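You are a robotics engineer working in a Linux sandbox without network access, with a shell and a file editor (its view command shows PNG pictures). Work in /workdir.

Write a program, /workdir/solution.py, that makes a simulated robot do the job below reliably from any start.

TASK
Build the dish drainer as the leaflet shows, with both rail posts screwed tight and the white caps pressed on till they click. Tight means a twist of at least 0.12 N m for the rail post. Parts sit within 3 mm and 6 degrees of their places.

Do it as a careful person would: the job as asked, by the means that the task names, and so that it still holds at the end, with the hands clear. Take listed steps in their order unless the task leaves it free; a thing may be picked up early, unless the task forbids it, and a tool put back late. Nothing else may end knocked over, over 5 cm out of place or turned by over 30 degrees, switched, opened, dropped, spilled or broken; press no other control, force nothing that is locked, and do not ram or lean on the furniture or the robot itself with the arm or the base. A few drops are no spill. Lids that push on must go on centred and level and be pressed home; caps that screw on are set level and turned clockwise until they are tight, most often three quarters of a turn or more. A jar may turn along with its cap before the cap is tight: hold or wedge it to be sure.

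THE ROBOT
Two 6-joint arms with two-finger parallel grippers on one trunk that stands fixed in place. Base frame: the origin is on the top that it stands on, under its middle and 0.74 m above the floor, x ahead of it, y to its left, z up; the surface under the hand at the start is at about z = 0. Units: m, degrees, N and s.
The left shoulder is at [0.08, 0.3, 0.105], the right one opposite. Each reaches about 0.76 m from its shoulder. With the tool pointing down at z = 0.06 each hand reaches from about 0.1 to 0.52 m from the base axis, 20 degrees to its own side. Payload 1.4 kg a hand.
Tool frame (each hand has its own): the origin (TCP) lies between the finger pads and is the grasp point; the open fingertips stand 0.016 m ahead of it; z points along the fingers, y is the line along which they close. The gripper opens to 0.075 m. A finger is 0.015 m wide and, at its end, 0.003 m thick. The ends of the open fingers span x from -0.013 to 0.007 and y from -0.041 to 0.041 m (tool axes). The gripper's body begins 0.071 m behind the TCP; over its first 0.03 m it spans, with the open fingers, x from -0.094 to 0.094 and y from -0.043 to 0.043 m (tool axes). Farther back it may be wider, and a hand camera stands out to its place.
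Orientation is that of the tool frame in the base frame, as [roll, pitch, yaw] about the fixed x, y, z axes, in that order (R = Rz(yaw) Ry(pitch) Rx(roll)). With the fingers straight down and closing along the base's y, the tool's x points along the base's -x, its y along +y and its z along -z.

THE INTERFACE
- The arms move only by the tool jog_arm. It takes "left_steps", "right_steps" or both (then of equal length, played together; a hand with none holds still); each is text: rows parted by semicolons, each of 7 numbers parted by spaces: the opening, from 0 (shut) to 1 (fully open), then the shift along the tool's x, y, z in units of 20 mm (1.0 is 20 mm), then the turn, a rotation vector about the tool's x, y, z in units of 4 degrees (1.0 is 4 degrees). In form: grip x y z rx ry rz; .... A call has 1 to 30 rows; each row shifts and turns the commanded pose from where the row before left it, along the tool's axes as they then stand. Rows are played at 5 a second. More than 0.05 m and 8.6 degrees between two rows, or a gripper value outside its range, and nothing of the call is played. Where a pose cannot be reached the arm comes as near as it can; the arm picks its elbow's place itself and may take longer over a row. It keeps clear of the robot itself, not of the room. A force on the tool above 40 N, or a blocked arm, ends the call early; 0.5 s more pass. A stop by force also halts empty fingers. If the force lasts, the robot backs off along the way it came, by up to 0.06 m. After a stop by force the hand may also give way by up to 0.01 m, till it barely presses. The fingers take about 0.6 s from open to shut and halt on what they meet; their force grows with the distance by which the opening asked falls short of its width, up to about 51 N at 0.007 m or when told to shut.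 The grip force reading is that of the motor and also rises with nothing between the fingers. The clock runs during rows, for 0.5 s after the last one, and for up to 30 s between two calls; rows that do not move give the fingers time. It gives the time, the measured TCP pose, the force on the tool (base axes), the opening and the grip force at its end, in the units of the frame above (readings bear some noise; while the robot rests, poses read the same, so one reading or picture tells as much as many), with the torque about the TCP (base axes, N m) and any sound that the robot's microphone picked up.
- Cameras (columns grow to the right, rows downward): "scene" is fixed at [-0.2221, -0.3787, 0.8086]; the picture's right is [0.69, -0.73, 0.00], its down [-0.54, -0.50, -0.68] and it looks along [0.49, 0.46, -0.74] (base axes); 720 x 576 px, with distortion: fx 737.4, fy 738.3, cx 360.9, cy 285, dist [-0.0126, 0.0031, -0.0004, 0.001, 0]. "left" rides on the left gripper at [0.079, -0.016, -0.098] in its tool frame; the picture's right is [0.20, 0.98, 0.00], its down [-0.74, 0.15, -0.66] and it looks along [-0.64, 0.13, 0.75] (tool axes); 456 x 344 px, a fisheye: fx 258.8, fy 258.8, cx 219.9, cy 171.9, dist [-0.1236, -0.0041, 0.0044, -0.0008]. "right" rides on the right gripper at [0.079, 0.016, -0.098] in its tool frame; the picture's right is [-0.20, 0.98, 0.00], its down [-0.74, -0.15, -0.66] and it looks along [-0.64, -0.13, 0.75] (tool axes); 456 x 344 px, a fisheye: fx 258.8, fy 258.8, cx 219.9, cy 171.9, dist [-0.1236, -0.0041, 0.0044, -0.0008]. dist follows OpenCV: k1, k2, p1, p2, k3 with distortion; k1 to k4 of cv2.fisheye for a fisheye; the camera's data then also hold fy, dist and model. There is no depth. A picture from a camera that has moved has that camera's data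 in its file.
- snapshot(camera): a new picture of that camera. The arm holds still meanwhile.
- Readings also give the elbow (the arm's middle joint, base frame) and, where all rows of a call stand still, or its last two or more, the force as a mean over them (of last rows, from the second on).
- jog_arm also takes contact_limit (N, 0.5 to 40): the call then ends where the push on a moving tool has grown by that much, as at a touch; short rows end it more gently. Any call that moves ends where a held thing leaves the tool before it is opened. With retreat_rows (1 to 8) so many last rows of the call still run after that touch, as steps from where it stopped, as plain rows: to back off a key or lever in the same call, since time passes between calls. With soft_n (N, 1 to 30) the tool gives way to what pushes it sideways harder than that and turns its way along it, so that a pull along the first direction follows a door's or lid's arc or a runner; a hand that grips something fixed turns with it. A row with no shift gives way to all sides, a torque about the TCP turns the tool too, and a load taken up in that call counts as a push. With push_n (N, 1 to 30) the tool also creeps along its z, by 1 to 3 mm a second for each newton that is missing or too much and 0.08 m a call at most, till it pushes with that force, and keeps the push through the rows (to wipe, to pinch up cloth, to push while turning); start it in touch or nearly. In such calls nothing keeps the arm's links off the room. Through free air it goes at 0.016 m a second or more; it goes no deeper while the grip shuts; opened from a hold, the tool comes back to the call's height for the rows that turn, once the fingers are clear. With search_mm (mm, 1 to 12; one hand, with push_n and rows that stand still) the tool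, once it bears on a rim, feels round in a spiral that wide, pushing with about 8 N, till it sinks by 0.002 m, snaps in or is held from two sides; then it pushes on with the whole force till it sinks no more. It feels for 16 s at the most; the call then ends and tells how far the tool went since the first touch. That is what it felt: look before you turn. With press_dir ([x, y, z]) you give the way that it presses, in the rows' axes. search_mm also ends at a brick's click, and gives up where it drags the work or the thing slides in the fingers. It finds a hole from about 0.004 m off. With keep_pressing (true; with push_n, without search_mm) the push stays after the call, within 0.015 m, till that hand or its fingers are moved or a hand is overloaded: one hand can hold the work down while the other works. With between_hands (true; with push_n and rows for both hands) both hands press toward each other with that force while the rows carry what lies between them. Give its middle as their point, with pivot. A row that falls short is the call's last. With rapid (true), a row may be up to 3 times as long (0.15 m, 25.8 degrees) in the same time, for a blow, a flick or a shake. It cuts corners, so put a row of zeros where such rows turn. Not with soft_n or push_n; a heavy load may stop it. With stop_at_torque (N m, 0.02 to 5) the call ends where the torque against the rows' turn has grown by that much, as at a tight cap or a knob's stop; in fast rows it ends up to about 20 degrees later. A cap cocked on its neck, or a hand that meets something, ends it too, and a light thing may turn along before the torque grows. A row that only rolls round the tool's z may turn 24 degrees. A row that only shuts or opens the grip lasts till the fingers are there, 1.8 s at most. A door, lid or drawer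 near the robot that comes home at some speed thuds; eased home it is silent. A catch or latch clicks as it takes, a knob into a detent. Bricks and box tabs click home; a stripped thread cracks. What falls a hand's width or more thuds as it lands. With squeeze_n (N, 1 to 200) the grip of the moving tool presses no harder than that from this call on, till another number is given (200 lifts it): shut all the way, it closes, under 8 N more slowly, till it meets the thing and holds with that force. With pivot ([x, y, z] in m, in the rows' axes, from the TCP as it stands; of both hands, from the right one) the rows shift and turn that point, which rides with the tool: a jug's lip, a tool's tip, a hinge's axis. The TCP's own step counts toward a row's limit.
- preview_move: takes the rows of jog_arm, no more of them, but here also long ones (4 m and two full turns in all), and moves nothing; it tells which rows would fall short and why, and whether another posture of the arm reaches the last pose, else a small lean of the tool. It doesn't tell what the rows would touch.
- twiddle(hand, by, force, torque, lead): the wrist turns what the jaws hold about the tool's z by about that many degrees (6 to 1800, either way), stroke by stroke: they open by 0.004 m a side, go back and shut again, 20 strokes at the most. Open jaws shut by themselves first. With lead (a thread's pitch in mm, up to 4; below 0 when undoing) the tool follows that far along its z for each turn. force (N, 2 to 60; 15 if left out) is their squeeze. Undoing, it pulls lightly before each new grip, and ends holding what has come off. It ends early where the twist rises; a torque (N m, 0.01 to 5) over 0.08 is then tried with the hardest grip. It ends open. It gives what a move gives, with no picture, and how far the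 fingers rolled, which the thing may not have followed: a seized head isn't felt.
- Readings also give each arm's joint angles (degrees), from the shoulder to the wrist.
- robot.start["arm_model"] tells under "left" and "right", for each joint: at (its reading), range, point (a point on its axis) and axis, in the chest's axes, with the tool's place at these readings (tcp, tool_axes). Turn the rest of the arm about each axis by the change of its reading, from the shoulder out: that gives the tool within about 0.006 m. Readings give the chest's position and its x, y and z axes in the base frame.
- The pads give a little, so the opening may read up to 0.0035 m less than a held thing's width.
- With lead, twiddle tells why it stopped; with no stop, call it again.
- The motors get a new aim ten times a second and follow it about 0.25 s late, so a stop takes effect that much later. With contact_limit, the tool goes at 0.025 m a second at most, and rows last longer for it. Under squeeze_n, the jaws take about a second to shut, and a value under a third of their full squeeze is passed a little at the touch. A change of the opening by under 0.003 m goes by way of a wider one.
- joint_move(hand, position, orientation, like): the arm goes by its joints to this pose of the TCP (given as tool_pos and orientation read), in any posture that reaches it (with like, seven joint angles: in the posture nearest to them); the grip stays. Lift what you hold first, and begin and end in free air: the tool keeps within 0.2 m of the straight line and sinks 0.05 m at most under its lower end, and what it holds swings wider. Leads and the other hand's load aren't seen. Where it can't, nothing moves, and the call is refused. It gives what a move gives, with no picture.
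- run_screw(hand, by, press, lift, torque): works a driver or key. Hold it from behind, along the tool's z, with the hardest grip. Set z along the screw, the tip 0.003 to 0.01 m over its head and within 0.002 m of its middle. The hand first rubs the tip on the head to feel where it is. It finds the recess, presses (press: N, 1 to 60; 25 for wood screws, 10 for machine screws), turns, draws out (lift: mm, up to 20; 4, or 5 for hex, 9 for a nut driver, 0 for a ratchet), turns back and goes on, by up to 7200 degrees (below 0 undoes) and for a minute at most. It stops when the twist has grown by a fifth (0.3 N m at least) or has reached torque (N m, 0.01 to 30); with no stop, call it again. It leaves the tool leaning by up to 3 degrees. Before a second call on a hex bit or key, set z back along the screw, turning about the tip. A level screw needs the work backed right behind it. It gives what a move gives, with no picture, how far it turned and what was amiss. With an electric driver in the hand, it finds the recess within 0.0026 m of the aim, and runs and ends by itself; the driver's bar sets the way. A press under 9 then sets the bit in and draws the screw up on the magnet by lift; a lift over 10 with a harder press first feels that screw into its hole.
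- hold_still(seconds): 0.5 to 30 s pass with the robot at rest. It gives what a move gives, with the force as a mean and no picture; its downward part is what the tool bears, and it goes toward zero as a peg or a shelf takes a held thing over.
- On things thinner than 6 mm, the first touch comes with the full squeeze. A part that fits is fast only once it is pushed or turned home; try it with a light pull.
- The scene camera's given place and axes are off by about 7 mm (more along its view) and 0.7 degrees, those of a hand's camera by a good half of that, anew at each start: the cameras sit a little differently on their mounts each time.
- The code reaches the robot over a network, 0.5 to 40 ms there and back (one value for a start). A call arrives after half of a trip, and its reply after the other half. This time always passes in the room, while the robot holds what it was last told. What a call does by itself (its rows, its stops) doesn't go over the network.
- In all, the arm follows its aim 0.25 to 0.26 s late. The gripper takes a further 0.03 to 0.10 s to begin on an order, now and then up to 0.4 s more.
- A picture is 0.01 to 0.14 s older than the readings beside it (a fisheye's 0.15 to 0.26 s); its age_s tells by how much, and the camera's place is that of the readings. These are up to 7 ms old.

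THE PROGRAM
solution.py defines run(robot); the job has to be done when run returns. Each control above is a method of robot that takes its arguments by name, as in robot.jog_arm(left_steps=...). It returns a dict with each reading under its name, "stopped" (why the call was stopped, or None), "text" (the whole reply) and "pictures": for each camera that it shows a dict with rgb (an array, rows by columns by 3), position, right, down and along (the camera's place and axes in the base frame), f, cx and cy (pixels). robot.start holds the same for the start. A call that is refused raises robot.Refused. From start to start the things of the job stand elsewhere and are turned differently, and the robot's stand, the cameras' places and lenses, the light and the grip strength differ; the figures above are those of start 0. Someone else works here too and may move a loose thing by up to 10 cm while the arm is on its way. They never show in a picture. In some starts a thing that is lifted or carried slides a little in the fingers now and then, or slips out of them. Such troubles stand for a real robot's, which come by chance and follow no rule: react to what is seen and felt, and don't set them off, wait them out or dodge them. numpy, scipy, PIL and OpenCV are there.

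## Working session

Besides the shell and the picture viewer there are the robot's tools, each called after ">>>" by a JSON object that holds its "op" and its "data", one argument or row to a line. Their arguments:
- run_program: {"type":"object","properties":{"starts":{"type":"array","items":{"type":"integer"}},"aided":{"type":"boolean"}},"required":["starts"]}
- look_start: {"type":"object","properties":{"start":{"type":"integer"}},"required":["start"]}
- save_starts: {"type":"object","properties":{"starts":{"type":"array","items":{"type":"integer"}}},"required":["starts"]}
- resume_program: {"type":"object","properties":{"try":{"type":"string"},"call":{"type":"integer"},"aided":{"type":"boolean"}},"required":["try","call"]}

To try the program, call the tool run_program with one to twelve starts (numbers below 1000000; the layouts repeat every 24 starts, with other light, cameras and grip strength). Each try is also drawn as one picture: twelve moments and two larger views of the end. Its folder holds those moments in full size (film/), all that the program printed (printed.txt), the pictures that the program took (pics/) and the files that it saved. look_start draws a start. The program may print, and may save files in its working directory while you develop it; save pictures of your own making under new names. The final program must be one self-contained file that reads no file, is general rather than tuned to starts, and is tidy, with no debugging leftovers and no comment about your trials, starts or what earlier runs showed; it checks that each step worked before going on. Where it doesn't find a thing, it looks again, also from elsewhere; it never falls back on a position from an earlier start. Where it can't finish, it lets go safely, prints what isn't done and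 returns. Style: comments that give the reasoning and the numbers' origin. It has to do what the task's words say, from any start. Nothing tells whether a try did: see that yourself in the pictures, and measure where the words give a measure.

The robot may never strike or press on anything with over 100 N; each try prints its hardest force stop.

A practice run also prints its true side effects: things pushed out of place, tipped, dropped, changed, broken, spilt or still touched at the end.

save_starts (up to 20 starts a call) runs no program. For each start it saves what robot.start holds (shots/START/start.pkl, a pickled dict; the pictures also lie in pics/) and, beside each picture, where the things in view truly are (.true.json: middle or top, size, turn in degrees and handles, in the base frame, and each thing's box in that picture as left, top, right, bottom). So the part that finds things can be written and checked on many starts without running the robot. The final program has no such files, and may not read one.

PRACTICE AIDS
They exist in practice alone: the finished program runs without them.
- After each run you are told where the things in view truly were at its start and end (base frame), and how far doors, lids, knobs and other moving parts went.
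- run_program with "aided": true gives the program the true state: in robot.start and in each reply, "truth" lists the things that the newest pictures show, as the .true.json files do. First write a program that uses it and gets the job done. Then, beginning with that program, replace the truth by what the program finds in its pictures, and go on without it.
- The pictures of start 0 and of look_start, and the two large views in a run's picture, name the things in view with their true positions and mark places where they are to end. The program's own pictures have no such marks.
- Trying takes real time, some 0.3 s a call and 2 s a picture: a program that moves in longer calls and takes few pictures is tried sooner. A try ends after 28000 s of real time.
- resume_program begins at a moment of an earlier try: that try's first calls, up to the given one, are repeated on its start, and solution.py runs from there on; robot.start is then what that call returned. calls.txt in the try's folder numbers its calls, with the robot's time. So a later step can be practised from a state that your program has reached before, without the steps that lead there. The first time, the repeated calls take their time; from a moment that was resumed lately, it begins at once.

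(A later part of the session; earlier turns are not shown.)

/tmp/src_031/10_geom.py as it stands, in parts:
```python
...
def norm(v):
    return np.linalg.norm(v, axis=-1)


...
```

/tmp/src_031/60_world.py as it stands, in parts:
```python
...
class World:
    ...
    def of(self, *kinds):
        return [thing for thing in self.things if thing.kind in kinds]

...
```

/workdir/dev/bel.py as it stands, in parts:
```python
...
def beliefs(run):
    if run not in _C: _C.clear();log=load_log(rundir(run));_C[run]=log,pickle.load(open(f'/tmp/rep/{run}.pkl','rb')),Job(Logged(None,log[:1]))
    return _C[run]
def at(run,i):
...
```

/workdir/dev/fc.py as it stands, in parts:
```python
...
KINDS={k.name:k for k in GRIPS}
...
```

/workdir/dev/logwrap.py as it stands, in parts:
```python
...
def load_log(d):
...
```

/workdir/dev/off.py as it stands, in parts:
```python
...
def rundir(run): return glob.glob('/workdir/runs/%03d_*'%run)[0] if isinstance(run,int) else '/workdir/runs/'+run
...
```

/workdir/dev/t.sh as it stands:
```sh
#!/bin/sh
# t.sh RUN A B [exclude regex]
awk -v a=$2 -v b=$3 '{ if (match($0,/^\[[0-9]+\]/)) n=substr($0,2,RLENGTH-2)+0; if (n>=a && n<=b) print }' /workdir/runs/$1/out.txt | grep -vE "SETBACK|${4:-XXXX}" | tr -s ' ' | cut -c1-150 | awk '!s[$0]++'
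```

```bash
cd /workdir && sed -n 150,200p src/50_parts*; cat dev/rv.py dev/tm.py dev/pl.py; python3 - <<'E'
exec(open('dev/off.py').read())
log=load_log('runs/031_start7')
for t in log[221][2]['truth'][:4]: print(t)
print(log[221][2].keys())
E
ls runs/031_start7 runs/031_start7/film | head -40
```

```text
    @property
    def skin(self):
        return apply(self.pose, self.kind.skin())


class Site(Thing):
    """A place for a part; depth is how far it goes into, or over, what it stands on."""

    def __init__(self, kind, place, parent=None, depth=0.0, final=False):
        super().__init__(kind, place, parent)
        self.depth, self.final = depth, final

    def has(self, part):
        """Whether the part's lower end is in this place, if not yet all the way."""
        gap = (part.pose - self.pose)[:3, 3]
        return norm(gap[:2]) < (18 if self.kind is CAP else 8) * MM and abs(gap[2]) < self.depth - 5 * MM and part.pose[2, 2] > 0.9


def sites(stand):
    """The places in a holder, or those on the base in the leaflet's order.

    Within a step of the leaflet, the order keeps what is already fitted out of the hand's way.
    """
    def ordered(holes, direction):
        return [HOLES[k] for k in sorted(holes, key=lambda k: apply(stand.pose, HOLES[k]) @ direction)]

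    if stand.kind is not BASE:
        return [Site(kind, stand.pose @ pose(np.array(at) * MM), stand, stand.kind.high - at[2] * MM - kind.low)
                for kind, at in SLOTS[stand.kind]]
    steps = [(POST, ordered(POST_HOLES, -EY), 0, -POST.low),
             (RAIL, [HOLES[POST_HOLES].mean(0)], 2 * POST.half[2], POST.high - 2 * POST.half[2]),
             (CUP, [RECESS], -CUP_DEPTH, CUP_DEPTH),
             (PLATE_PEG, ordered(BACK_ROW, EY) + ordered(FRONT_ROW, EY), -PEG_DEPTH, PEG_DEPTH),
             (GLASS_PEG, ordered(GLASS_HOLES, -EX), -PEG_DEPTH, PEG_DEPTH),
             (CAP, ordered(GLASS_HOLES, -EX), GLASS_PEG.high - PEG_DEPTH - CAP_DEPTH, CAP_DEPTH)]
    return [Site(kind, stand.pose @ pose(hole + z * EZ), stand, depth, True)
            for kind, holes, z, depth in steps for hole in holes]


def obstacle(place, *sizes):
    return Thing(Kind("obstacle", None, Solid(*sizes)), place)


def limbs(arm, q=PARKED):
    """An arm as three plain obstacles: upper arm, forearm and hand."""
    shoulder, elbow, _, _, tool = arm.frames(q)
    return [obstacle(shoulder, -45, 300, 95), obstacle(elbow @ shift(x=-0.02), -30, 290, 120),
            obstacle(tool, -215, 16, 220, 110)]
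# offline: rebuild views from a log.  V=log_views(job,log,a,b)
def log_views(job,log,a,b):
    out=[]
    for i,(n,kw,r) in enumerate(log[:b+1]):
        if isinstance(r,str) or i==0: continue
        if 'left_tool_pos' in r and n!='snapshot':
            for arm in job.world.arms: arm.note(r)
        if n=='snapshot' and i>=a:
            arm=job.world.arms[kw['camera']=='right'];v=arm.view(unpack(r)['pictures'][arm.side],arm.width);v.limbs=limbs(job.world.other(arm))+limbs(arm,arm.q)[:2];v.call=i;out.append(v)
    return out
def offline_first_look(run):
    log=load_log(rundir(run));job=Job(Logged(None,log));V=log_views(job,log,0,120)
    def tour(points,count,known=(),arm=None):
        vs=[V.pop(0) for _ in range(min(count,len(V)))]
        for v in vs: v.pose=v.arm.true_pose(v.q)@v.arm.mount
        job.eyes.views=job.eyes.views+vs;return vs or job.eyes.views
    job.eyes.tour=tour
    for a in job.world.arms: a.move=lambda *x,**k:None
    job.survey.first_look();return job
import io,contextlib
def before_stock(r):
    class Stop(Exception): pass
    def ts(s,views): G['s']=s,views;raise Stop
    old=Survey.take_stock;Survey.take_stock=ts
    try:
        with contextlib.redirect_stdout(io.StringIO()): offline_first_look(r)
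    except Stop: pass
    Survey.take_stock=old;return G['s']
def fallen_case(run,state,a,b,kind,near):
    log=load_log(rundir(run));job=Job(Logged(None,log));restore(job,run,state);V=log_views(job,log,a,b)
    w=job.world;w.things.remove(min(w.of(kind),key=lambda t:norm(t.middle[:2]-near)))
    return job,V
def topmap(w,title,hl=None,sc=600):
    im=np.full((480,620,3),255,np.uint8)
    def px(p): return np.c_[310-p[:,1]*sc,400-p[:,0]*sc].astype(np.int32)
    for t in w.things[1:]:
        if t.kind is LEAFLET or t.kind.half[2]>.3: sk=t.skin;sk=sk[sk[:,2]<.12]
        else: sk=t.skin
        if len(sk)<3: continue
        c=(255,0,0) if t is hl else (0,0,0) if t.kind.colour else (130,130,130)
        cv2.polylines(im,[cv2.convexHull(px(sk))],True,c,1)
    if hl is not None: cv2.circle(im,tuple(map(int,px(apply(hl.pose,hl.kind.high*EZ)[None])[0])),4,(0,0,255),-1)
    cv2.putText(im,title,(5,20),0,.7,(0,0,0),2);return im
exec(open('/workdir/dev/off.py').read());exec(open('/workdir/dev/bel.py').read())
def show_plan(job,kind):
    w=job.world;g=[s for s in sites(job.survey.base) if s.kind is kind and not any(p.fitted and s.has(p) for p in w.of(kind))][0];t=time.time()
    try: c=job.planner.choose([p for p in w.of(kind) if not p.fitted],g)
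    except Setback as e: print(e);return
    print(c.arm.side,'pitch',np.arctan2(c.hold[0,2],-c.hold[2,2])/DEG,apply(c.hold,PAD)*1000,'cost',job.planner.cost,'slant',None if c.place is None else (c.place@c.hold)[2,1],c.site is g,c.site.middle*1000,time.time()-t);return c
def who(w,arm,q,opening,lim=.02,ignore=()):
    centres,radii=arm.balls(q[None],opening);out=[]
    for t in w.around(arm,ignore):
        g=w.distances(centres,[t],0.1)[0]-radii
        if g.min()<lim: out.append((t.kind.name,*map(int,t.middle*1000),'ball',int(g.argmin()),round(float(g.min())*1000,1)))
        if arm.held:
            sk=apply(arm.true_pose(q)@arm.held.local,arm.held.kind.skin());d=w.distances(sk,[t],0.1).min()
            if d<lim: out.append(('held vs',t.kind.name,*map(int,t.middle*1000),round(float(d)*1000,1)))
    g=w.gaps(arm,q[None],opening,ignore)[0];out.append(('least',int(g.argmin()),round(float(g.min())*1000,1)))
    return out
{'name': 'drainer base', 'centre': [0.368, 0.113, 0.014], 'size': [0.32, 0.17, 0.028], 'yaw': -92.0, 'tilt': 0, 'foot_top_z': [0.0, 0.028]}
{'name': 'plate peg', 'centre': [0.225, 0.407, 0.054], 'size': [0.012, 0.012, 0.095], 'yaw': -102.0, 'tilt': 0, 'foot_top_z': [0.006, 0.101]}
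{'name': 'plate peg', 'centre': [0.269, 0.398, 0.054], 'size': [0.012, 0.012, 0.095], 'yaw': -102.0, 'tilt': 0, 'foot_top_z': [0.006, 0.101]}
{'name': 'plate peg', 'centre': [0.313, 0.389, 0.054], 'size': [0.012, 0.012, 0.095], 'yaw': -102.0, 'tilt': 0, 'foot_top_z': [0.006, 0.101]}
dict_keys(['stopped', 'text', 'taken', 'truth', 'pictures', 'real'])
runs/031_start7:
calls.txt
film
film.png
log.pkl
out.txt
pics
printed.txt
solution.py
state_182.pkl
state_61.pkl

runs/031_start7/film:
00_0s.png
01_24s.png
02_47s.png
03_71s.png
04_95s.png
05_125s.png
06_148s.png
07_188s.png
08_234s.png
09_301s.png
10_355s.png
11_423s.png
```

```bash
cd /workdir && sleep 200; ls /tmp/rep | grep 031; cat /tmp/rep031.log; cat > dev/dr.py <<'E'
# exec: events(run) -> (kind, drop call, call at which first locate ended, truth)
exec(open('/workdir/dev/fc.py').read())
def events(run):
    out=[];n=0
    for l in open(rundir(run)+'/out.txt'):
        m=re.match(r'\[(\d+)\]',l)
        if m: n=int(m[1])
        m=re.match(r'The ([a-z ]+) has slipped',l)
        if m: out.append([KINDS[m[1]],n])
    return out
def stray(run,kind,a,b=None):
    log,B,_=beliefs(run);job=at(run,a+4);known=[p.middle for p in job.world.of(kind)]
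    for i in range(a+1,len(log) if b is None else b):
        r=log[i][2]
        for t in (r.get('truth',[]) if isinstance(r,dict) else []):
            if (kind.name in t['name']) and all(norm(m-t['centre'])>.015 for m in known): return i,t
    return None,None
def refound(run,kind,a):
    log,B,_=beliefs(run);nm=[k for k,v in globals().items() if v is kind and k.isupper()][0];cnt=lambda i:sum(t[0]==nm for t in B[i]['things'] if isinstance(t[0],str))
    c=cnt(a+4)
    for i in range(a+4,max(B)+1):
        if cnt(i)>c: return i,at(run,i).world.of(kind)[-1]
    return None,None
E
```

```text
(no output)
```

```bash
cd /workdir && ps aux | grep rep.py | head; ls /tmp/src_031 | head -2; ls -la /tmp/rep031.log
```

```text
agent    13130  0.0  0.0   3528  2408 ?        S    08:16   0:00 xargs -P2 -n1 python3 dev/rep.py
agent    13344  0.0  0.0   4320  2676 ?        S    08:20   0:00 grep rep.py
10_geom.py
20_view.py
-rw-r--r-- 1 agent agent 0 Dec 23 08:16 /tmp/rep031.log
```

```bash
cd /workdir && tail -qn1 runs/031_*/out.txt | tr '\n' ';'; echo; for s in 1 2 3 4 6 7 9 10 11 14 17 23; do echo "== $s"; grep -E "DROPPED" runs/031_start$s/out.txt | tr -s ' ' | sed 's/DROPPED//' | tr '\n' ';' | cut -c1-330; echo; done
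```

```text
real 2293 cpu 219;real 3335 cpu 450;real 1775 cpu 137;real 2084 cpu 96;real 2825 cpu 259;real 2426 cpu 160;real 1864 cpu 97;real 1783 cpu 75;real 2991 cpu 126;real 1862 cpu 120;real 508 cpu 23;real 1812 cpu 152;
== 1
[175]  rail post [471.83 44.06 267.06];[354]  cloth rail [328.03 232.22 168.82];[412]  cutlery cup [401.81 79.71 95.47];[606]  plate peg [244.2 398.1 172.86];[672]  glass peg [366.35 109.56 119.19];[751]  cap [287.45 80.28 139.92];

== 2
[206]  rail post [438.67 -68.94 277.67];[514]  cutlery cup [375.43 2.71 94.27];[602]  plate peg [356.38 122.65 107.19];[773]  glass peg [335.96 7.43 114.15];

== 3
[177]  rail post [449.56 17.92 238.7 ];

== 4
[204]  rail post [456.77 -91.08 203.68];[454]  cloth rail [434.1 89.22 187.25];[510]  cutlery cup [392.3 -70.95 95.96];[559]  plate peg [374.83 43.58 96.02];[719]  glass peg [343.99 -14.86 172.62];[916]  cap [322.62 -44.05 141.08];

== 6
[203]  rail post [ 416. -117.4 251.02];[370]  cloth rail [215.31 95.87 117.16];[423]  cutlery cup [309.42 -89.76 232.46];[481]  plate peg [335.33 87.48 109.46];[841]  glass peg [237.71 -38.89 172.43];

== 7
[204]  rail post [ 392.91 -139.57 174.96];

== 9
[201]  rail post [ 454.15 -124.67 195.58];

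== 10
[180]  rail post [425.05 55.16 144.17];[398]  cloth rail [431.01 246.99 187.67];[453]  cutlery cup [400.86 91.12 97. ];[1048]  plate peg [365.9 340.2 127.42];[1317]  glass peg [354.34 98.89 127.23];[1452]  cap [372.86 94.49 171.1 ];

== 11
[203]  rail post [430.45 -96.62 238.28];

== 14
[201]  rail post [404.16 -38.75 121.4 ];[509]  cloth rail [366.22 48.04 231.89];[567]  cutlery cup [358.21 -80.42 91.64];[722]  plate peg [327.55 107.18 108.98];[783]  glass peg [ 320.89 -154.06 141.46];[851]  cap [267.5 83.1 126.16];

== 17
[202]  rail post [ 527.95 -180.86 286.39];[358]  cloth rail [286.38 428.5 192.84];[936]  cutlery cup [306.89 -16.84 110.84];[1018]  plate peg [243.68 247.7 98.3 ];[1083]  glass peg [381.76 -86.55 220.81];[1157]  cap [372.6 17.61 170.23];

== 23
[182]  rail post [344.87 -63.87 203.43];[355]  cloth rail [279.09 83.81 188.98];[421]  cutlery cup [ 224.05 -201.93 304.99];[503]  plate peg [388.05 218.67 141.09];[767]  glass peg [300.46 -86.22 182.05];[866]  cap [371.07 92.54 187.06];
```

```bash
cd /workdir && python3 - <<'E'
import cv2,glob,numpy as np
ims=[]
for s in (1,2,3,4,6,7,9,10,11,14,17,23):
    f=sorted(glob.glob(f'runs/031_start{s}/film/*.png'))[-1];im=cv2.imread(f);
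    if s==1: print(im.shape)
    im=cv2.resize(im,(500,400),interpolation=cv2.INTER_AREA);cv2.putText(im,str(s),(5,25),0,.9,(0,0,255),2);ims.append(im)
cv2.imwrite('v/m.png',np.vstack([np.hstack(ims[i:i+4]) for i in (0,4,8)]))
E
```

```text
(400, 640, 3)
```

View /workdir/v/m.png

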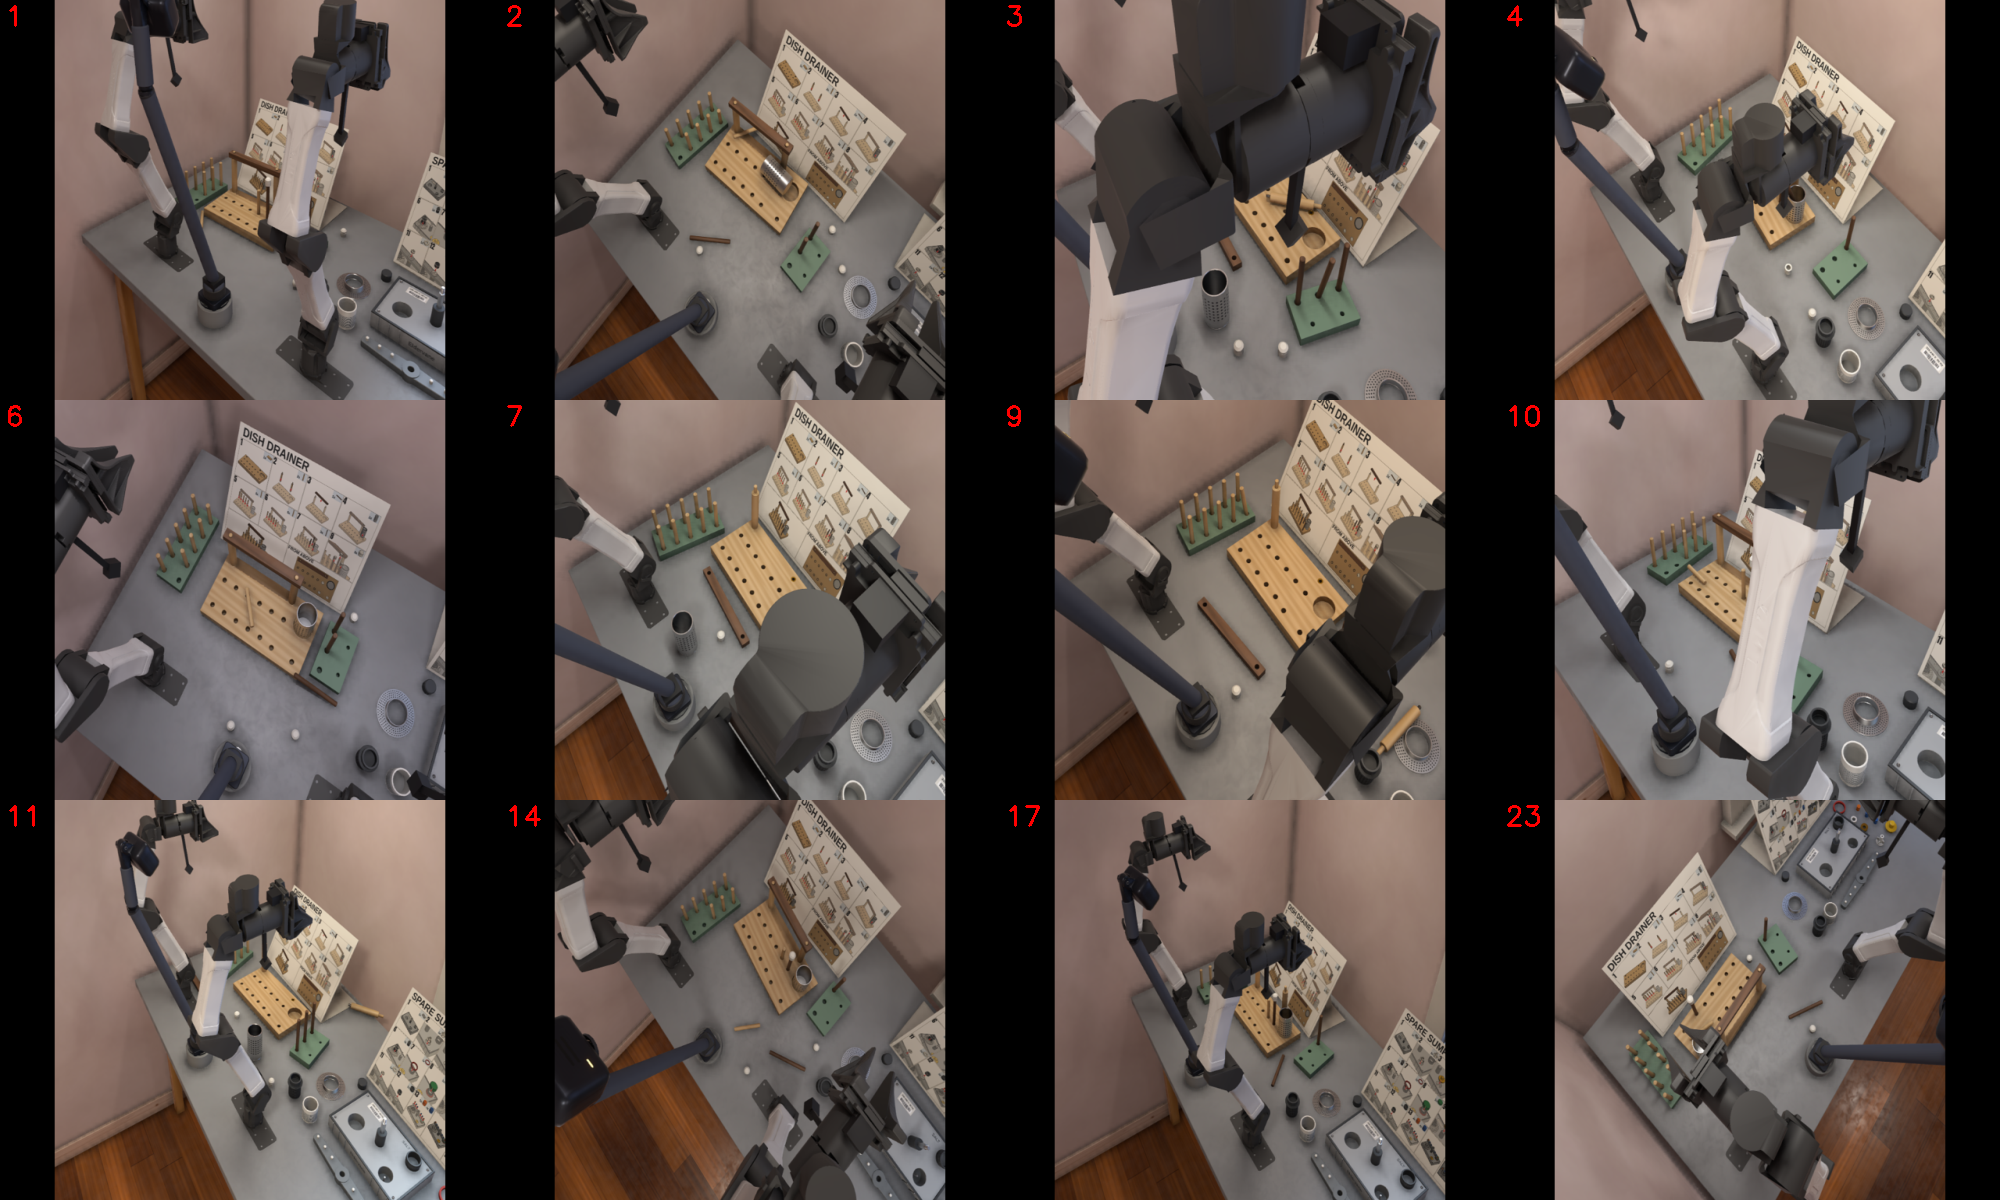

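```bash
cd /workdir && X='fallen|in hole|    end|offer side|  base '; echo "== 3"; dev/t.sh 031_start3 178 335 "$X" | head -42; echo "== 6"; dev/t.sh 031_start6 482 620 "$X|sight holder" | head -36
```

```text
== 3
Setback: dropped.
The rail post has slipped out of the right hand.
[179] locate rail post [449.7 17.19 238.9 ]
[196] darker [ 0.26 -0.45]
[213] darker [-1.63 -0.55]
[245] darker [-2.02 0.19]
[250] rail post left pitch 42.00 cost 4.73 [382.42 -53.85 36.98] to [446.55 46.47 85.5 ] t 475.90
[254] sight rail post 0.39 [375.83 -59.88 37. ] [-6.26 -6.31] [32.61 40.39]
[255] settle 0 [-0.34 0.27 1.38] [-0.06 -0.08 -0.26 0.4 0.22 0.09]
[256] at [ 1. -0.28 -0.27] tips 34.66 [ 5.3 -2.9 0.8]
[257] gripped 20.60 53.70
[261] held 0.36 [-5.32 0.61 0.18] [-0. 0.05 -0.32]
[262] settle 0 [-3.6 0.81 -4.54] [-0.15 0.18 0.12 0.58 -0.16 -0.08]
[263] settle 1 [-3.03 1.77 -4.33] [-0.09 0.2 0.04 0.7 0.05 0.06]
[264] settle 2 [-2.7 1.71 -3.98] [-0.03 0.13 0.13 0.53 -0.07 -0.03]
[269] started [ -7.58 -12.78 12.5 ] [-5.1 -0.3 7. ]
[273] held 0.53 [ 4.71 -30.29 -0.11] [ 0. -0.02 19.83]
[274] settle 0 [-1.92 0.71 -3.34] [-0.06 0.12 -0.21 0.95 -0.11 -0.03]
[275] settle 1 [-2.07 1.18 -3.25] [-0.14 0.06 -0.01 0.7 0.17 0.03]
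[276] settle 2 [-1.82 0.91 -3.08] [-0.11 0.07 0.09 0.44 0.06 -0.03]
[284] held 0.46 [-0.37 -0.89 0.35] [-0. 0.11 3.14]
[285] settle 0 [-1.18 0.39 -2.63] [ 0.11 0.04 -0.11 0.71 -0.44 -0.03]
[286] settle 1 [-1.85 0.38 -2.73] [-0.05 -0.01 -0.05 0.74 -0.19 0.01]
[287] settle 2 [-1.9 0.37 -2.61] [-0.1 -0.01 -0.06 0.73 -0.03 0.07]
[295] held 0.51 [0.47 1.18 0.26] [ 0. 0.07 -0.38]
[296] settle 0 [-2.11 0.74 -3.16] [-0.12 0.06 -0.05 0.86 0.08 0.31]
[297] settle 1 [-1.78 0.72 -2.78] [-0.06 0.04 -0.07 0.75 -0.24 -0.17]
[298] settle 2 [-1.8 0.88 -2.44] [-0.08 0. -0.06 0.76 -0.11 -0.11]
[306] held 0.49 [0.01 0.51 0.27] [ 0. 0.08 -0.21]
[307] settle 0 [-1.92 0.81 -2.89] [-0.01 -0.07 0.2 0.5 -0.24 0.14]
[308] settle 1 [-1.52 1.55 -2.57] [ 0.04 -0.08 0.18 0.48 -0.17 -0. ]
[309] settle 2 [-1.14 1.96 -2.11] [ 0.04 -0.08 0.18 0.37 -0.05 -0.1 ]
[317] held 0.45 [-0.14 -0.58 0.32] [0. 0.1 0.28]
[318] settle 0 [ 0.13 1.72 -2.88] [ 0.08 0.29 -0.14 0.4 0.11 -0.14]
[319] settle 1 [-1.21 1.34 -2.33] [ 0.05 -0.06 0.14 0.37 -0.16 -0.12]
[320] settle 2 [-0.64 1.92 -1.81] [ 0.1 -0.07 0.03 0.49 -0.01 -0.07]
[328] held 0.53 [ 0.45 -0.05 0.37] [0. 0.14 0.09]
Setback: the rail post does not go into its place.
== 6
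Setback: dropped.
The plate peg has slipped out of the left hand.
[483] locate plate peg [335.43 87.78 109.46]
[497] no plan [inf, inf, inf, inf] [0.9, 1.1]
[503] shove plate peg 73 left 1.63 [380.21 160.16 48.08] [362.29 105. 48.08] [-0.34 0.72 -0.6 ]
[506] sight plate peg 0.49 [367.48 92.01 34.8 ] [-3.99 -2.96] [ -2.07 -57.26]
[507] settle 0 [-0.88 0.01 -0.04] [-0.09 -0.17 -0.32 0.97 0.05 0.03]
[508] settle 1 [-0.9 -0.43 -0.43] [ 0.03 -0.08 -0.28 0.81 -0.32 -0. ]
[509] settle 2 [1.19 0.07 1.45] [ 0.17 -0.06 -0.01 -0.29 -0.16 -0.14]
[511] locate plate peg [367.48 92.01 34.8 ]
[526] no plan [inf, inf, inf, inf] [0.9, 1.1]
[531] shove plate peg 179 right 1.64 [369.64 197.54 49.15] [363.58 139.86 49.15] [-0.5 -0.56 -0.66]
[535] sight plate peg 0.70 [377.92 142.75 34.22] [3.64 4.71] [ -0.38 -57.29]
[536] settle 0 [ 1.43 -0.75 1.74] [-0.12 -0.03 -0.28 0.26 -0.09 0.17]
[537] settle 1 [ 0.72 -0.26 1.53] [-0.05 0.14 -0.62 0.59 -0.07 0.11]
[538] settle 2 [-0.08 0.27 1.14] [ 0.03 0.05 -0.34 0.3 -0.03 0.1 ]
[539] locate plate peg [377.92 142.75 34.22]
[603] no plan [inf, inf, inf, inf] [0.9, 1.1]
[608] shove plate peg 151 left 1.46 [356.13 227.87 49.25] [362.19 170.19 49.25] [-0.5 0.56 -0.66]
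[612] sight plate peg 0.71 [376.32 161.82 33.95] [3.73 1.72] [ -2.47 -57.24]
[613] settle 0 [-0.36 1.17 -1.05] [ 0.26 0.14 -0.08 0.31 -0.15 -0.14]
[614] settle 1 [-0.54 -0.13 -1.03] [-0.09 0.13 0.02 0.06 0.1 0.17]
[615] locate plate peg [376.32 161.82 33.95]
```

```bash
cd /workdir && X='in hole|    end|offer side|  base |settle|sight holder'; echo "== 1 cup"; dev/t.sh 031_start1 413 505 "$X" | grep -vE 'fallen 0.[0-3]|fallen .... 0.[0-3]' | head -24; echo "== 10 cup"; dev/t.sh 031_start10 454 600 "$X" | grep -vE 'fallen 0.[0-2]|fallen .... 0.[0-3]' | head -24; echo "== 17 rail"; dev/t.sh 031_start17 359 700 "$X" | grep -vE 'fallen 0.[0-2]|fallen .... 0.[0-3]' | head -36
```

```text
== 1 cup
Setback: dropped.
The cutlery cup has slipped out of the right hand.
[414] locate cutlery cup [401.61 79.91 95.97]
[428] darker [-3.42 -1.55]
[446] darker [-4.91 -2.23]
[481] fallen 0.40 0.58 0 0 [ 608.58 -300.46 27.97] [ 1. 0. -0.]
[481] darker [-1.01 -0.57]
[487] cutlery cup right pitch 114.00 cost 25.66 [ 608.58 -300.46 27.97] to [ 177.5 -107.73 28. ] t 927.00
Setback: the right arm was held up (stopped in row 21 (right hand): the force on the tool passed its limit at 40 N (the readings are from after the st
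[496] cutlery cup right pitch 114.00 cost 25.67 [ 608.58 -300.46 27.97] to [164.97 199.92 28. ] t 983.00
[499] sight cutlery cup 0.33 [ 607.67 -296.35 27.86] [-0.91 3.47] [57.29 0.97]
Setback: the right arm was held up (stopped in row 3 (right hand): the arm was blocked (hand on something outside); the commanded pose is now the meas
== 10 cup
Setback: dropped.
The cutlery cup has slipped out of the right hand.
[455] locate cutlery cup [400.43 91.69 97.67]
[468] fallen 0.32 0.46 0.03 0 [391.45 82.3 55.98] [ 0.23 0.97 -0. ]
[468] darker [-0.94 -3.05]
[485] fallen 0.36 0.56 0.03 0 [ 271.1 -330.11 59.05] [ 0.78 -0.39 -0.48]
[485] darker [0. 0.]
[517] fallen 0.49 0.54 0 0 [ 324.83 -333.95 28.02] [ 1. -0.01 0. ]
[517] darker [-1.06 -1.09]
[523] cutlery cup right pitch -70.00 cost 11.32 [ 324.83 -333.95 28.02] to [162.42 59.34 28. ] t 998.80
[527] sight cutlery cup 0.30 [ 331.21 -331.66 28.15] [6.37 2.14] [-57.29 0.73]
[532] at [ 6.06 2.03 14.73] tips 33.67 [-7.1 6.6 18.2]
[533] gripped 6.10 58.00
Setback: the cutlery cup is not between the fingers.
[534] locate cutlery cup [ 324.83 -333.95 28.02]
[548] sight cutlery cup 0.46 [ 322.48 -328.5 28.03] [-2.35 5.37] [-57.29 0.66]
[564] sight cutlery cup 0.47 [ 324.12 -325.85 28.11] [1.64 2.68] [-57.29 0.62]
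[564] darker [-0.22 0.27]
[598] sight cutlery cup 0.46 [ 320.03 -326.34 28.18] [-4.09 -0.45] [-57.29 0.57]
[598] fallen 0.32 0.47 0.03 0 [329. 353.13 55.98] [0.99 0.12 0. ]
[598] darker [-1.39 -1.73]
No cutlery cup is to be seen.
[598] locate cutlery cup [395.2 90.03 60. ]
== 17 rail
Setback: dropped.
The cloth rail has slipped out of the left hand.
[360] locate cloth rail [286.19 428.82 192.77]
[374] fallen 0.40 0.47 0 0 [-104.46 212.59 12. ] [0.01 1. 0. ]
[391] fallen 0.39 0.48 0 1 [-107.84 232.61 8. ] [0.02 1. 0. ]
[391] fallen 0.44 0.47 0 0 [-104.08 235.03 12. ] [0.02 1. 0. ]
[425] fallen 0.47 0.45 0 1 [-108.55 168.03 7.98] [0.01 1. 0. ]
[425] fallen 0.39 0.42 0 1 [-111.16 -154.76 8.02] [ 0.01 1. -0. ]
[425] fallen 0.52 0.41 0 0 [-107.08 -144.31 12.02] [ 0.01 1. -0. ]
[425] fallen 0.48 0.43 0 0 [-104.57 165.61 11.98] [0.01 1. 0. ]
[430] cloth rail left pitch 42.00 cost 3.73 [-108.55 168.03 7.98] to [418.58 119.35 151. ] t 801.40
[434] sight cloth rail 0.47 [-121.07 174.76 7.9 ] [-12.52 6.73] [ 0. -0.01]
[438] cloth rail left pitch 34.00 cost 4.01 [-121.07 174.76 7.9 ] to [418.58 119.35 151. ] t 855.50
[442] sight cloth rail 0.43 [-123.13 102.72 8.44] [ -2.06 -72.05] [-0. 0.14]
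[444] at [ 0.9 0.83 -0.33] tips -0.83 [-0.4 0.3 2.2]
[445] gripped 0.00 38.20
Setback: the cloth rail is not between the fingers.
[446] locate cloth rail [-121.07 174.76 7.9 ]
[463] sight cloth rail 0.44 [-107.63 139. 7.9 ] [ 13.44 -35.76] [ 0. -0.02]
[479] sight cloth rail 0.42 [-107.23 162.11 7.91] [ 13.84 -12.64] [-0. -0.02]
[479] fallen 0.45 0.42 0 1 [-107.57 136.58 8. ] [ 0.01 1. -0. ]
[479] fallen 0.42 0.47 0 1 [-110.98 -118.93 7.99] [ 0.01 1. -0. ]
[479] fallen 0.61 0.43 0 0 [-104.45 56.44 11.99] [ 0.01 1. -0. ]
[479] fallen 0.57 0.42 0 0 [-107.05 -125.4 12. ] [ 0.01 1. -0. ]
[512] sight cloth rail 0.43 [-107.25 162.79 7.92] [ 13.82 -11.97] [-0. -0.03]
[512] fallen 0.44 0.43 0 1 [-107.54 135.93 8.01] [0.01 1. 0. ]
[512] fallen 0.43 0.47 0 1 [-111.22 -119.43 8. ] [ 0.01 1. -0. ]
[512] fallen 0.61 0.40 0 0 [-104.46 53. 12. ] [0.01 1. 0. ]
[512] fallen 0.59 0.43 0 0 [-107.36 -123.77 11.99] [ 0.01 1. -0. ]
[512] no plan [inf, inf, inf, inf] [2.1, 2.6]
[518] shove cloth rail 2271 right -1.20 [-135.52 -73.77 34.61] [-105.52 -73.77 34.61] [ 0.17 0. -0.98]
Setback: there is no free way for the right hand.
[519] no plan [inf, inf, inf, inf] [2.1, 2.6]
[524] shove cloth rail 2271 right -1.15 [-132.76 -76.55 34.78] [-102.76 -76.55 34.78] [ 0. -0.17 -0.98]
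[529] sight cloth rail 0.45 [-107.21 -128.64 4.03] [ 0.15 -4.88] [57.29 -0.66]
[532] locate cloth rail [-107.36 -123.77 11.99]
```

```bash
cd /workdir && X='in hole|    end|offer side|  base |settle|sight holder'; F='fallen 0.[0-2]|fallen .... -?0.[0-3]'; echo "== 23 peg"; dev/t.sh 031_start23 504 640 "$X" | grep -vE "$F" | head -20; echo "== 4 cap"; dev/t.sh 031_start4 917 1030 "$X" | grep -vE "$F" | head -30; echo "== 2 glass"; dev/t.sh 031_start2 774 900 "$X" | grep -vE "$F" | head -24; ls /tmp/rep | grep 031
```

```text
== 23 peg
Setback: dropped.
The plate peg has slipped out of the left hand.
[505] locate plate peg [388.16 219.08 141.19]
[518] fallen 0.38 0.76 0.03 0 [289.84 67.78 34. ] [ 0. 1. -0.]
[518] no plan [inf, inf, inf, inf] [1.9, 1.8]
[524] shove plate peg 51 left 1.31 [319.66 89.45 48.07] [295.39 71.82 48.07] [ 0.5 0. -0.87]
[527] sight plate peg 0.45 [290.3 75.86 34.08] [0.32 8.08] [ 0.32 57.29]
[529] locate plate peg [290.3 75.86 34.08]
[543] fallen 0.68 0.76 0.03 0 [287.29 122.16 34.01] [ 0.01 -1. -0. ]
[543] fallen 0.63 0.67 0.03 0 [287.77 42.29 34.04] [ 0.01 -1. 0. ]
[543] no plan [inf, inf, inf, inf] [1.9, 1.8]
[548] shove plate peg 5 right 1.93 [315.31 125.06 48.77] [287.9 112.86 48.77] [ 0.5 -0.15 -0.85]
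[551] sight plate peg 0.62 [294.18 124.26 34. ] [7.47 2.1 ] [ -0.28 -57.3 ]
[554] locate plate peg [294.18 124.26 34. ]
[571] fallen 0.56 0.71 0.03 0 [288.98 41.26 33.94] [ 0. -1. 0.]
[571] fallen 0.53 0.78 0.03 0 [289.88 125.52 33.89] [-0.01 -1. 0. ]
[571] no plan [inf, inf, inf, inf] [1.9, 1.8]
[577] shove plate peg 5 right 2.45 [317.74 134.81 47.95] [293.47 117.17 47.95] [ 0.5 0. -0.87]
[580] sight plate peg 0.50 [293.19 123.93 34.13] [ 2.98 -1.59] [ 0.04 -57.3 ]
[585] locate plate peg [293.19 123.93 34.13]
== 4 cap
Setback: dropped.
The cap has slipped out of the left hand.
[918] locate cap [322.2 -44.25 141.28]
[941] cap left pitch 34.00 cost 3.39 [231.87 -76.27 9.09] to [373.3 -6.23 142. ] t 1736.40
[944] sight cap 0.89 [235.26 -80.62 9.56] [ 3.39 -4.36] [-0.03 0.1 ]
[948] at [ 0.7 0.47 -0.02] tips -0.71 [-0.5 0.9 4.9]
[949] gripped 19.80 53.50
[953] held 0.65 [ 1.07 2.58 -0.01] [ 0. 0.01 -0.01]
[962] held 0.62 [-0.04 0.23 0. ] [ 0. -0. 0.]
[970] held 0.57 [ 0.13 -0.16 0.01] [ 0. -0. -0.02]
[978] held 0.59 [-0.21 0.58 -0.02] [-0. 0.01 -0.01]
[989] held 0.41 [-0.13 0.29 -0. ] [-0. 0. -0.01]
[999] held 0.57 [-0.21 0.78 -0.02] [-0. 0.01 -0.02]
[1010] held 0.38 [-0.08 -4. 0.01] [ 0. -0.01 0.01]
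Setback: the cap does not go into its place.
[1019] cap right pitch 34.00 cost 3.40 [166.31 -37.61 9. ] to [373.39 -5.49 142. ] t 1755.70
[1023] sight cap 0.37 [156.82 -35.97 9.03] [-9.48 1.65] [-0.03 -0.03]
[1026] at [ 1.34 -0.26 0.92] tips 0.42 [-1.4 -0.2 7.1]
[1027] gripped 20.20 53.30
== 2 glass
Setback: dropped.
The glass peg has slipped out of the left hand.
[775] locate glass peg [335.6 7.08 113.75]
[790] fallen 0.45 0.87 0.03 0 [287.64 40.99 33.96] [ 0.37 -0.93 0. ]
[794] glass peg left pitch -38.00 cost 3.87 [287.64 40.99 33.96] to [357.05 52.77 77.5 ] t 1508.50
[798] sight glass peg 0.90 [287.75 38.67 33.8 ] [ 0.62 -2.12] [ 20.87 -53.36]
[800] at [ 6.98 -2.98 2.48] tips 2.28 [1.9 1.3 3.2]
[801] gripped 10.10 57.60
[806] held 0.43 [-1.09 1.69 0.03] [ 0. 0.07 -0.81]
[814] pressed 6.00 [13.94 5.87 41.62] [-8.38 -0.47] [-4.3 4. 13.8] False
[819] held 0.74 [-1.61 12.99 0.05] [ 0.01 0.12 -10.51]
[827] pressed 6.00 [11.34 10.67 31.07] [-6.24 0.17] [-1.3 2.5 11.1] False
[828] pressed 9.62 [22.58 14.26 27.77] [-5.94 0.91] [-0.8 -1.9 8. ] False
[832] held 0.45 [0.16 7.92 0.02] [ 0. 0.02 -10.52]
[840] pressed 6.00 [10.51 11.85 32.43] [-6.19 -0.23] [-2.8 1.8 11.8] False
[841] pressed 8.99 [19.38 14.3 30.8 ] [-6.38 0.55] [-2.9 -0.4 7.6] False
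[845] held 0.57 [1.05 3.39 0.06] [-0. 0.03 -2.85]
Setback: the glass peg cannot be placed as it is held.
[851] glass peg left pitch -60.96 cost 7.88 [376.51 63.62 113.79] to [ 249.96 -131.64 73.08] t 1613.60
[855] held 0.81 [1.34 5.73 0.28] [-0. 0.19 -1.68]
[861] pressed 6.00 [-1.27 3.44 -0.82] [-0.28 0.6 ] [-0.2 -1.4 3.6] False
[868] glass peg left pitch 26.00 cost 2.49 [ 253.94 -134.29 73.68] to [358.47 49.84 77.5 ] t 1632.20
[872] sight glass peg 0.88 [ 256.14 -127.15 72.09] [0.37 0.14] [0.43 0.48]
[876] at [0.87 0.45 0.23] tips 74.94 [-0.3 -0.3 2. ]
031_start1.pkl
```

```bash
cd /workdir && cat dev/off.py | head -60; python3 - <<'E'
exec(open('dev/off.py').read())
for s,a,b,name in ((1,413,481,'cutlery cup'),(10,454,517,'cutlery cup'),(2,515,583,'cutlery cup'),(17,359,425,'cloth rail'),(9,202,270,'rail post'),(11,204,277,'rail post'),(3,178,245,'rail post'),(7,205,221,'rail post'),(4,917,941,'cap'),(23,504,519,'plate peg')):
    log=load_log(f'runs/031_start{s}');o={}
    for n,kw,r in log[a+2:b+1]:
        for t in (r.get('truth',[]) if isinstance(r,dict) else []):
            if name in t['name'] and (t['tilt']>15 or name in('cloth rail','cutlery cup')): o[tuple(t['centre'])]=t['yaw'],t['tilt']
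    print(s,name,list(o.items())[-2:])
E
```

```text
import glob,json,pickle,sys,os,time
sys.path.insert(0,'/workdir')
for _f in sorted(glob.glob('/workdir/src/*.py')): exec(compile(open(_f).read(),_f,'exec'))
from mont import mont
np.set_printoptions(precision=2,suppress=True,linewidth=200)
STARTS=[i for i in range(24) if i not in(18,21)]
def pic(f):
    d=json.load(open(f[:-4]+'.json'));d['rgb']=cv2.imread(f)[...,::-1].copy();return d
def rundir(run): return glob.glob('/workdir/runs/%03d_*'%run)[0] if isinstance(run,int) else '/workdir/runs/'+run
def rpic(run,n): return pic(glob.glob(rundir(run)+'/pics/%03d_*.png'%n)[0])
def spic(s,c): return pic(f'/workdir/shots/{s}/pics/000_{c}.png')
def show(v,sets=(),sc=2,box=None,gamma=1,text=None):
    im=(255*(np.clip(v.rgb[...,::-1],0,255)/255)**gamma).astype(np.uint8);o=np.zeros(2)
    if box is not None:
        x0,y0,x1,y1=[int(b) for b in box];im=cv2.copyMakeBorder(im,300,300,300,300,0)[y0+300:y1+300,x0+300:x1+300];o=np.array([x0,y0])
    im=cv2.resize(im,None,fx=sc,fy=sc,interpolation=cv2.INTER_CUBIC)
    for pts,col in zip(sets,[(0,255,0),(0,0,255),(255,255,0),(255,0,255),(0,255,255),(255,0,0)]*9):
        for p in np.reshape(pts,(-1,2)):
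            if np.all(np.abs(p)<3000): cv2.circle(im,tuple(int(round(c*16)) for c in((p-o+.5)*sc-.5)),16,col,-1,cv2.LINE_AA,4)
    if v.fisheye: im=im[::-1,::-1].copy()
    if text: cv2.putText(im,str(text),(3,14),0,0.5,(0,255,255),1)
    return im
exec(open('/workdir/dev/logwrap.py').read())
def Replay(run,upto=10**9): return Logged(None,load_log(rundir(run))[:upto+1])
def v8():
    V=pickle.load(open('/workdir/dev/v8.pkl','rb'));out={}
    for k,vs in V.items():
        for i,d in enumerate(vs):
            P=d['pose'];v=View(dict(rgb=d['rgb'],f=d['f'][0],fy=d['f'][1],cx=d['c'][0],cy=d['c'][1],model='fisheye',dist=d['dist'],right=P[:3,0],down=P[:3,1],along=P[:3,2],position=P[:3,3]));v.open=d['open'];out[k+str(i)]=v
    return out
def ortho(v,T,u,w,res=0.25,step=10,gamma=0.8):
    """picture of plane T (x right,y up) over ranges u,w in mm"""
    us=np.arange(u[0],u[1],res);ws=np.arange(w[1],w[0],-res)
    P=np.stack(np.broadcast_arrays(us[None],ws[:,None],0.),-1)*MM
    px=v.project(apply(T,P.reshape(-1,3))).reshape(len(ws),len(us),2).astype(np.float32)
    im=cv2.remap(v.rgb,px[...,0],px[...,1],cv2.INTER_CUBIC)[...,::-1];im=(255*(np.clip(im,0,255)/255)**gamma).astype(np.uint8).copy()
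    if step:
        for a in range(int(np.ceil(u[0]/step))*step,int(u[1]),step):
            x=int(round((a-u[0])/res))
            if (a//step)%2==0: cv2.putText(im,str(a),(x-8,10),0,0.35,(0,255,255),1)
            for b in range(int(np.ceil(w[0]/step))*step,int(w[1]),step):
                y=int(round((w[1]-b)/res));cv2.circle(im,(x,y),1,(255,255,0),-1)
                if (b//step)%2==0: cv2.putText(im,str(b),(0,y+4),0,0.35,(0,255,255),1)
    return im
def replay_views(run,*files,quiet=True):
    import io,contextlib
    for f in files: exec(compile(open('/workdir/dev/'+f).read(),f,'exec'),globals())
    ALL=[];_l=Arm.look
    def lk(s,*a,**k): v=_l(s,*a,**k);v.call=len(s.robot.log)-1;ALL.append(v);return v
    Arm.look=lk
    with contextlib.redirect_stdout(io.StringIO() if quiet else sys.stdout):
        try: main(Replay(run))
        except (End,AssertionError): pass
    Arm.look=_l
    return ALL
def side(v,p,u,w,res,step=10):
    d=p-v.eye;az=np.arctan2(d[1],d[0])
    return ortho(v,flat_pose(p[0],p[1],az-np.pi/2,p[2])@spin(0,np.pi/2),u,w,res,step)
def truth(s):
    out={}
1 cutlery cup [((0.428, 0.091, 0.067), (-162.0, 29))]
10 cutlery cup [((0.388, 0.083, 0.066), (0.0, 24)), ((0.388, 0.082, 0.067), (-1.0, 25))]
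2 cutlery cup [((0.37, -0.012, 0.067), (0.0, 21))]
17 cloth rail [((0.258, 0.38, -0.732), (-22.0, 0))]
9 rail post []
11 rail post []
3 rail post []
7 rail post []
4 cap []
23 plate peg [((0.368, 0.209, 0.034), (161.0, 90))]
```

```bash
cd /workdir && sleep 420; ls /tmp/rep | grep 031 | tr '\n' ' '; cat /tmp/rep031.log | tr '\n' ' '
```

```text
031_start1.pkl 031_start10.pkl 031_start11.pkl 031_start14.pkl 031_start2.pkl 031_start1 968 1005 031_start11 815 852 031_start10 1461 1497 031_start14 937 973 031_start2 1020 1055 
```

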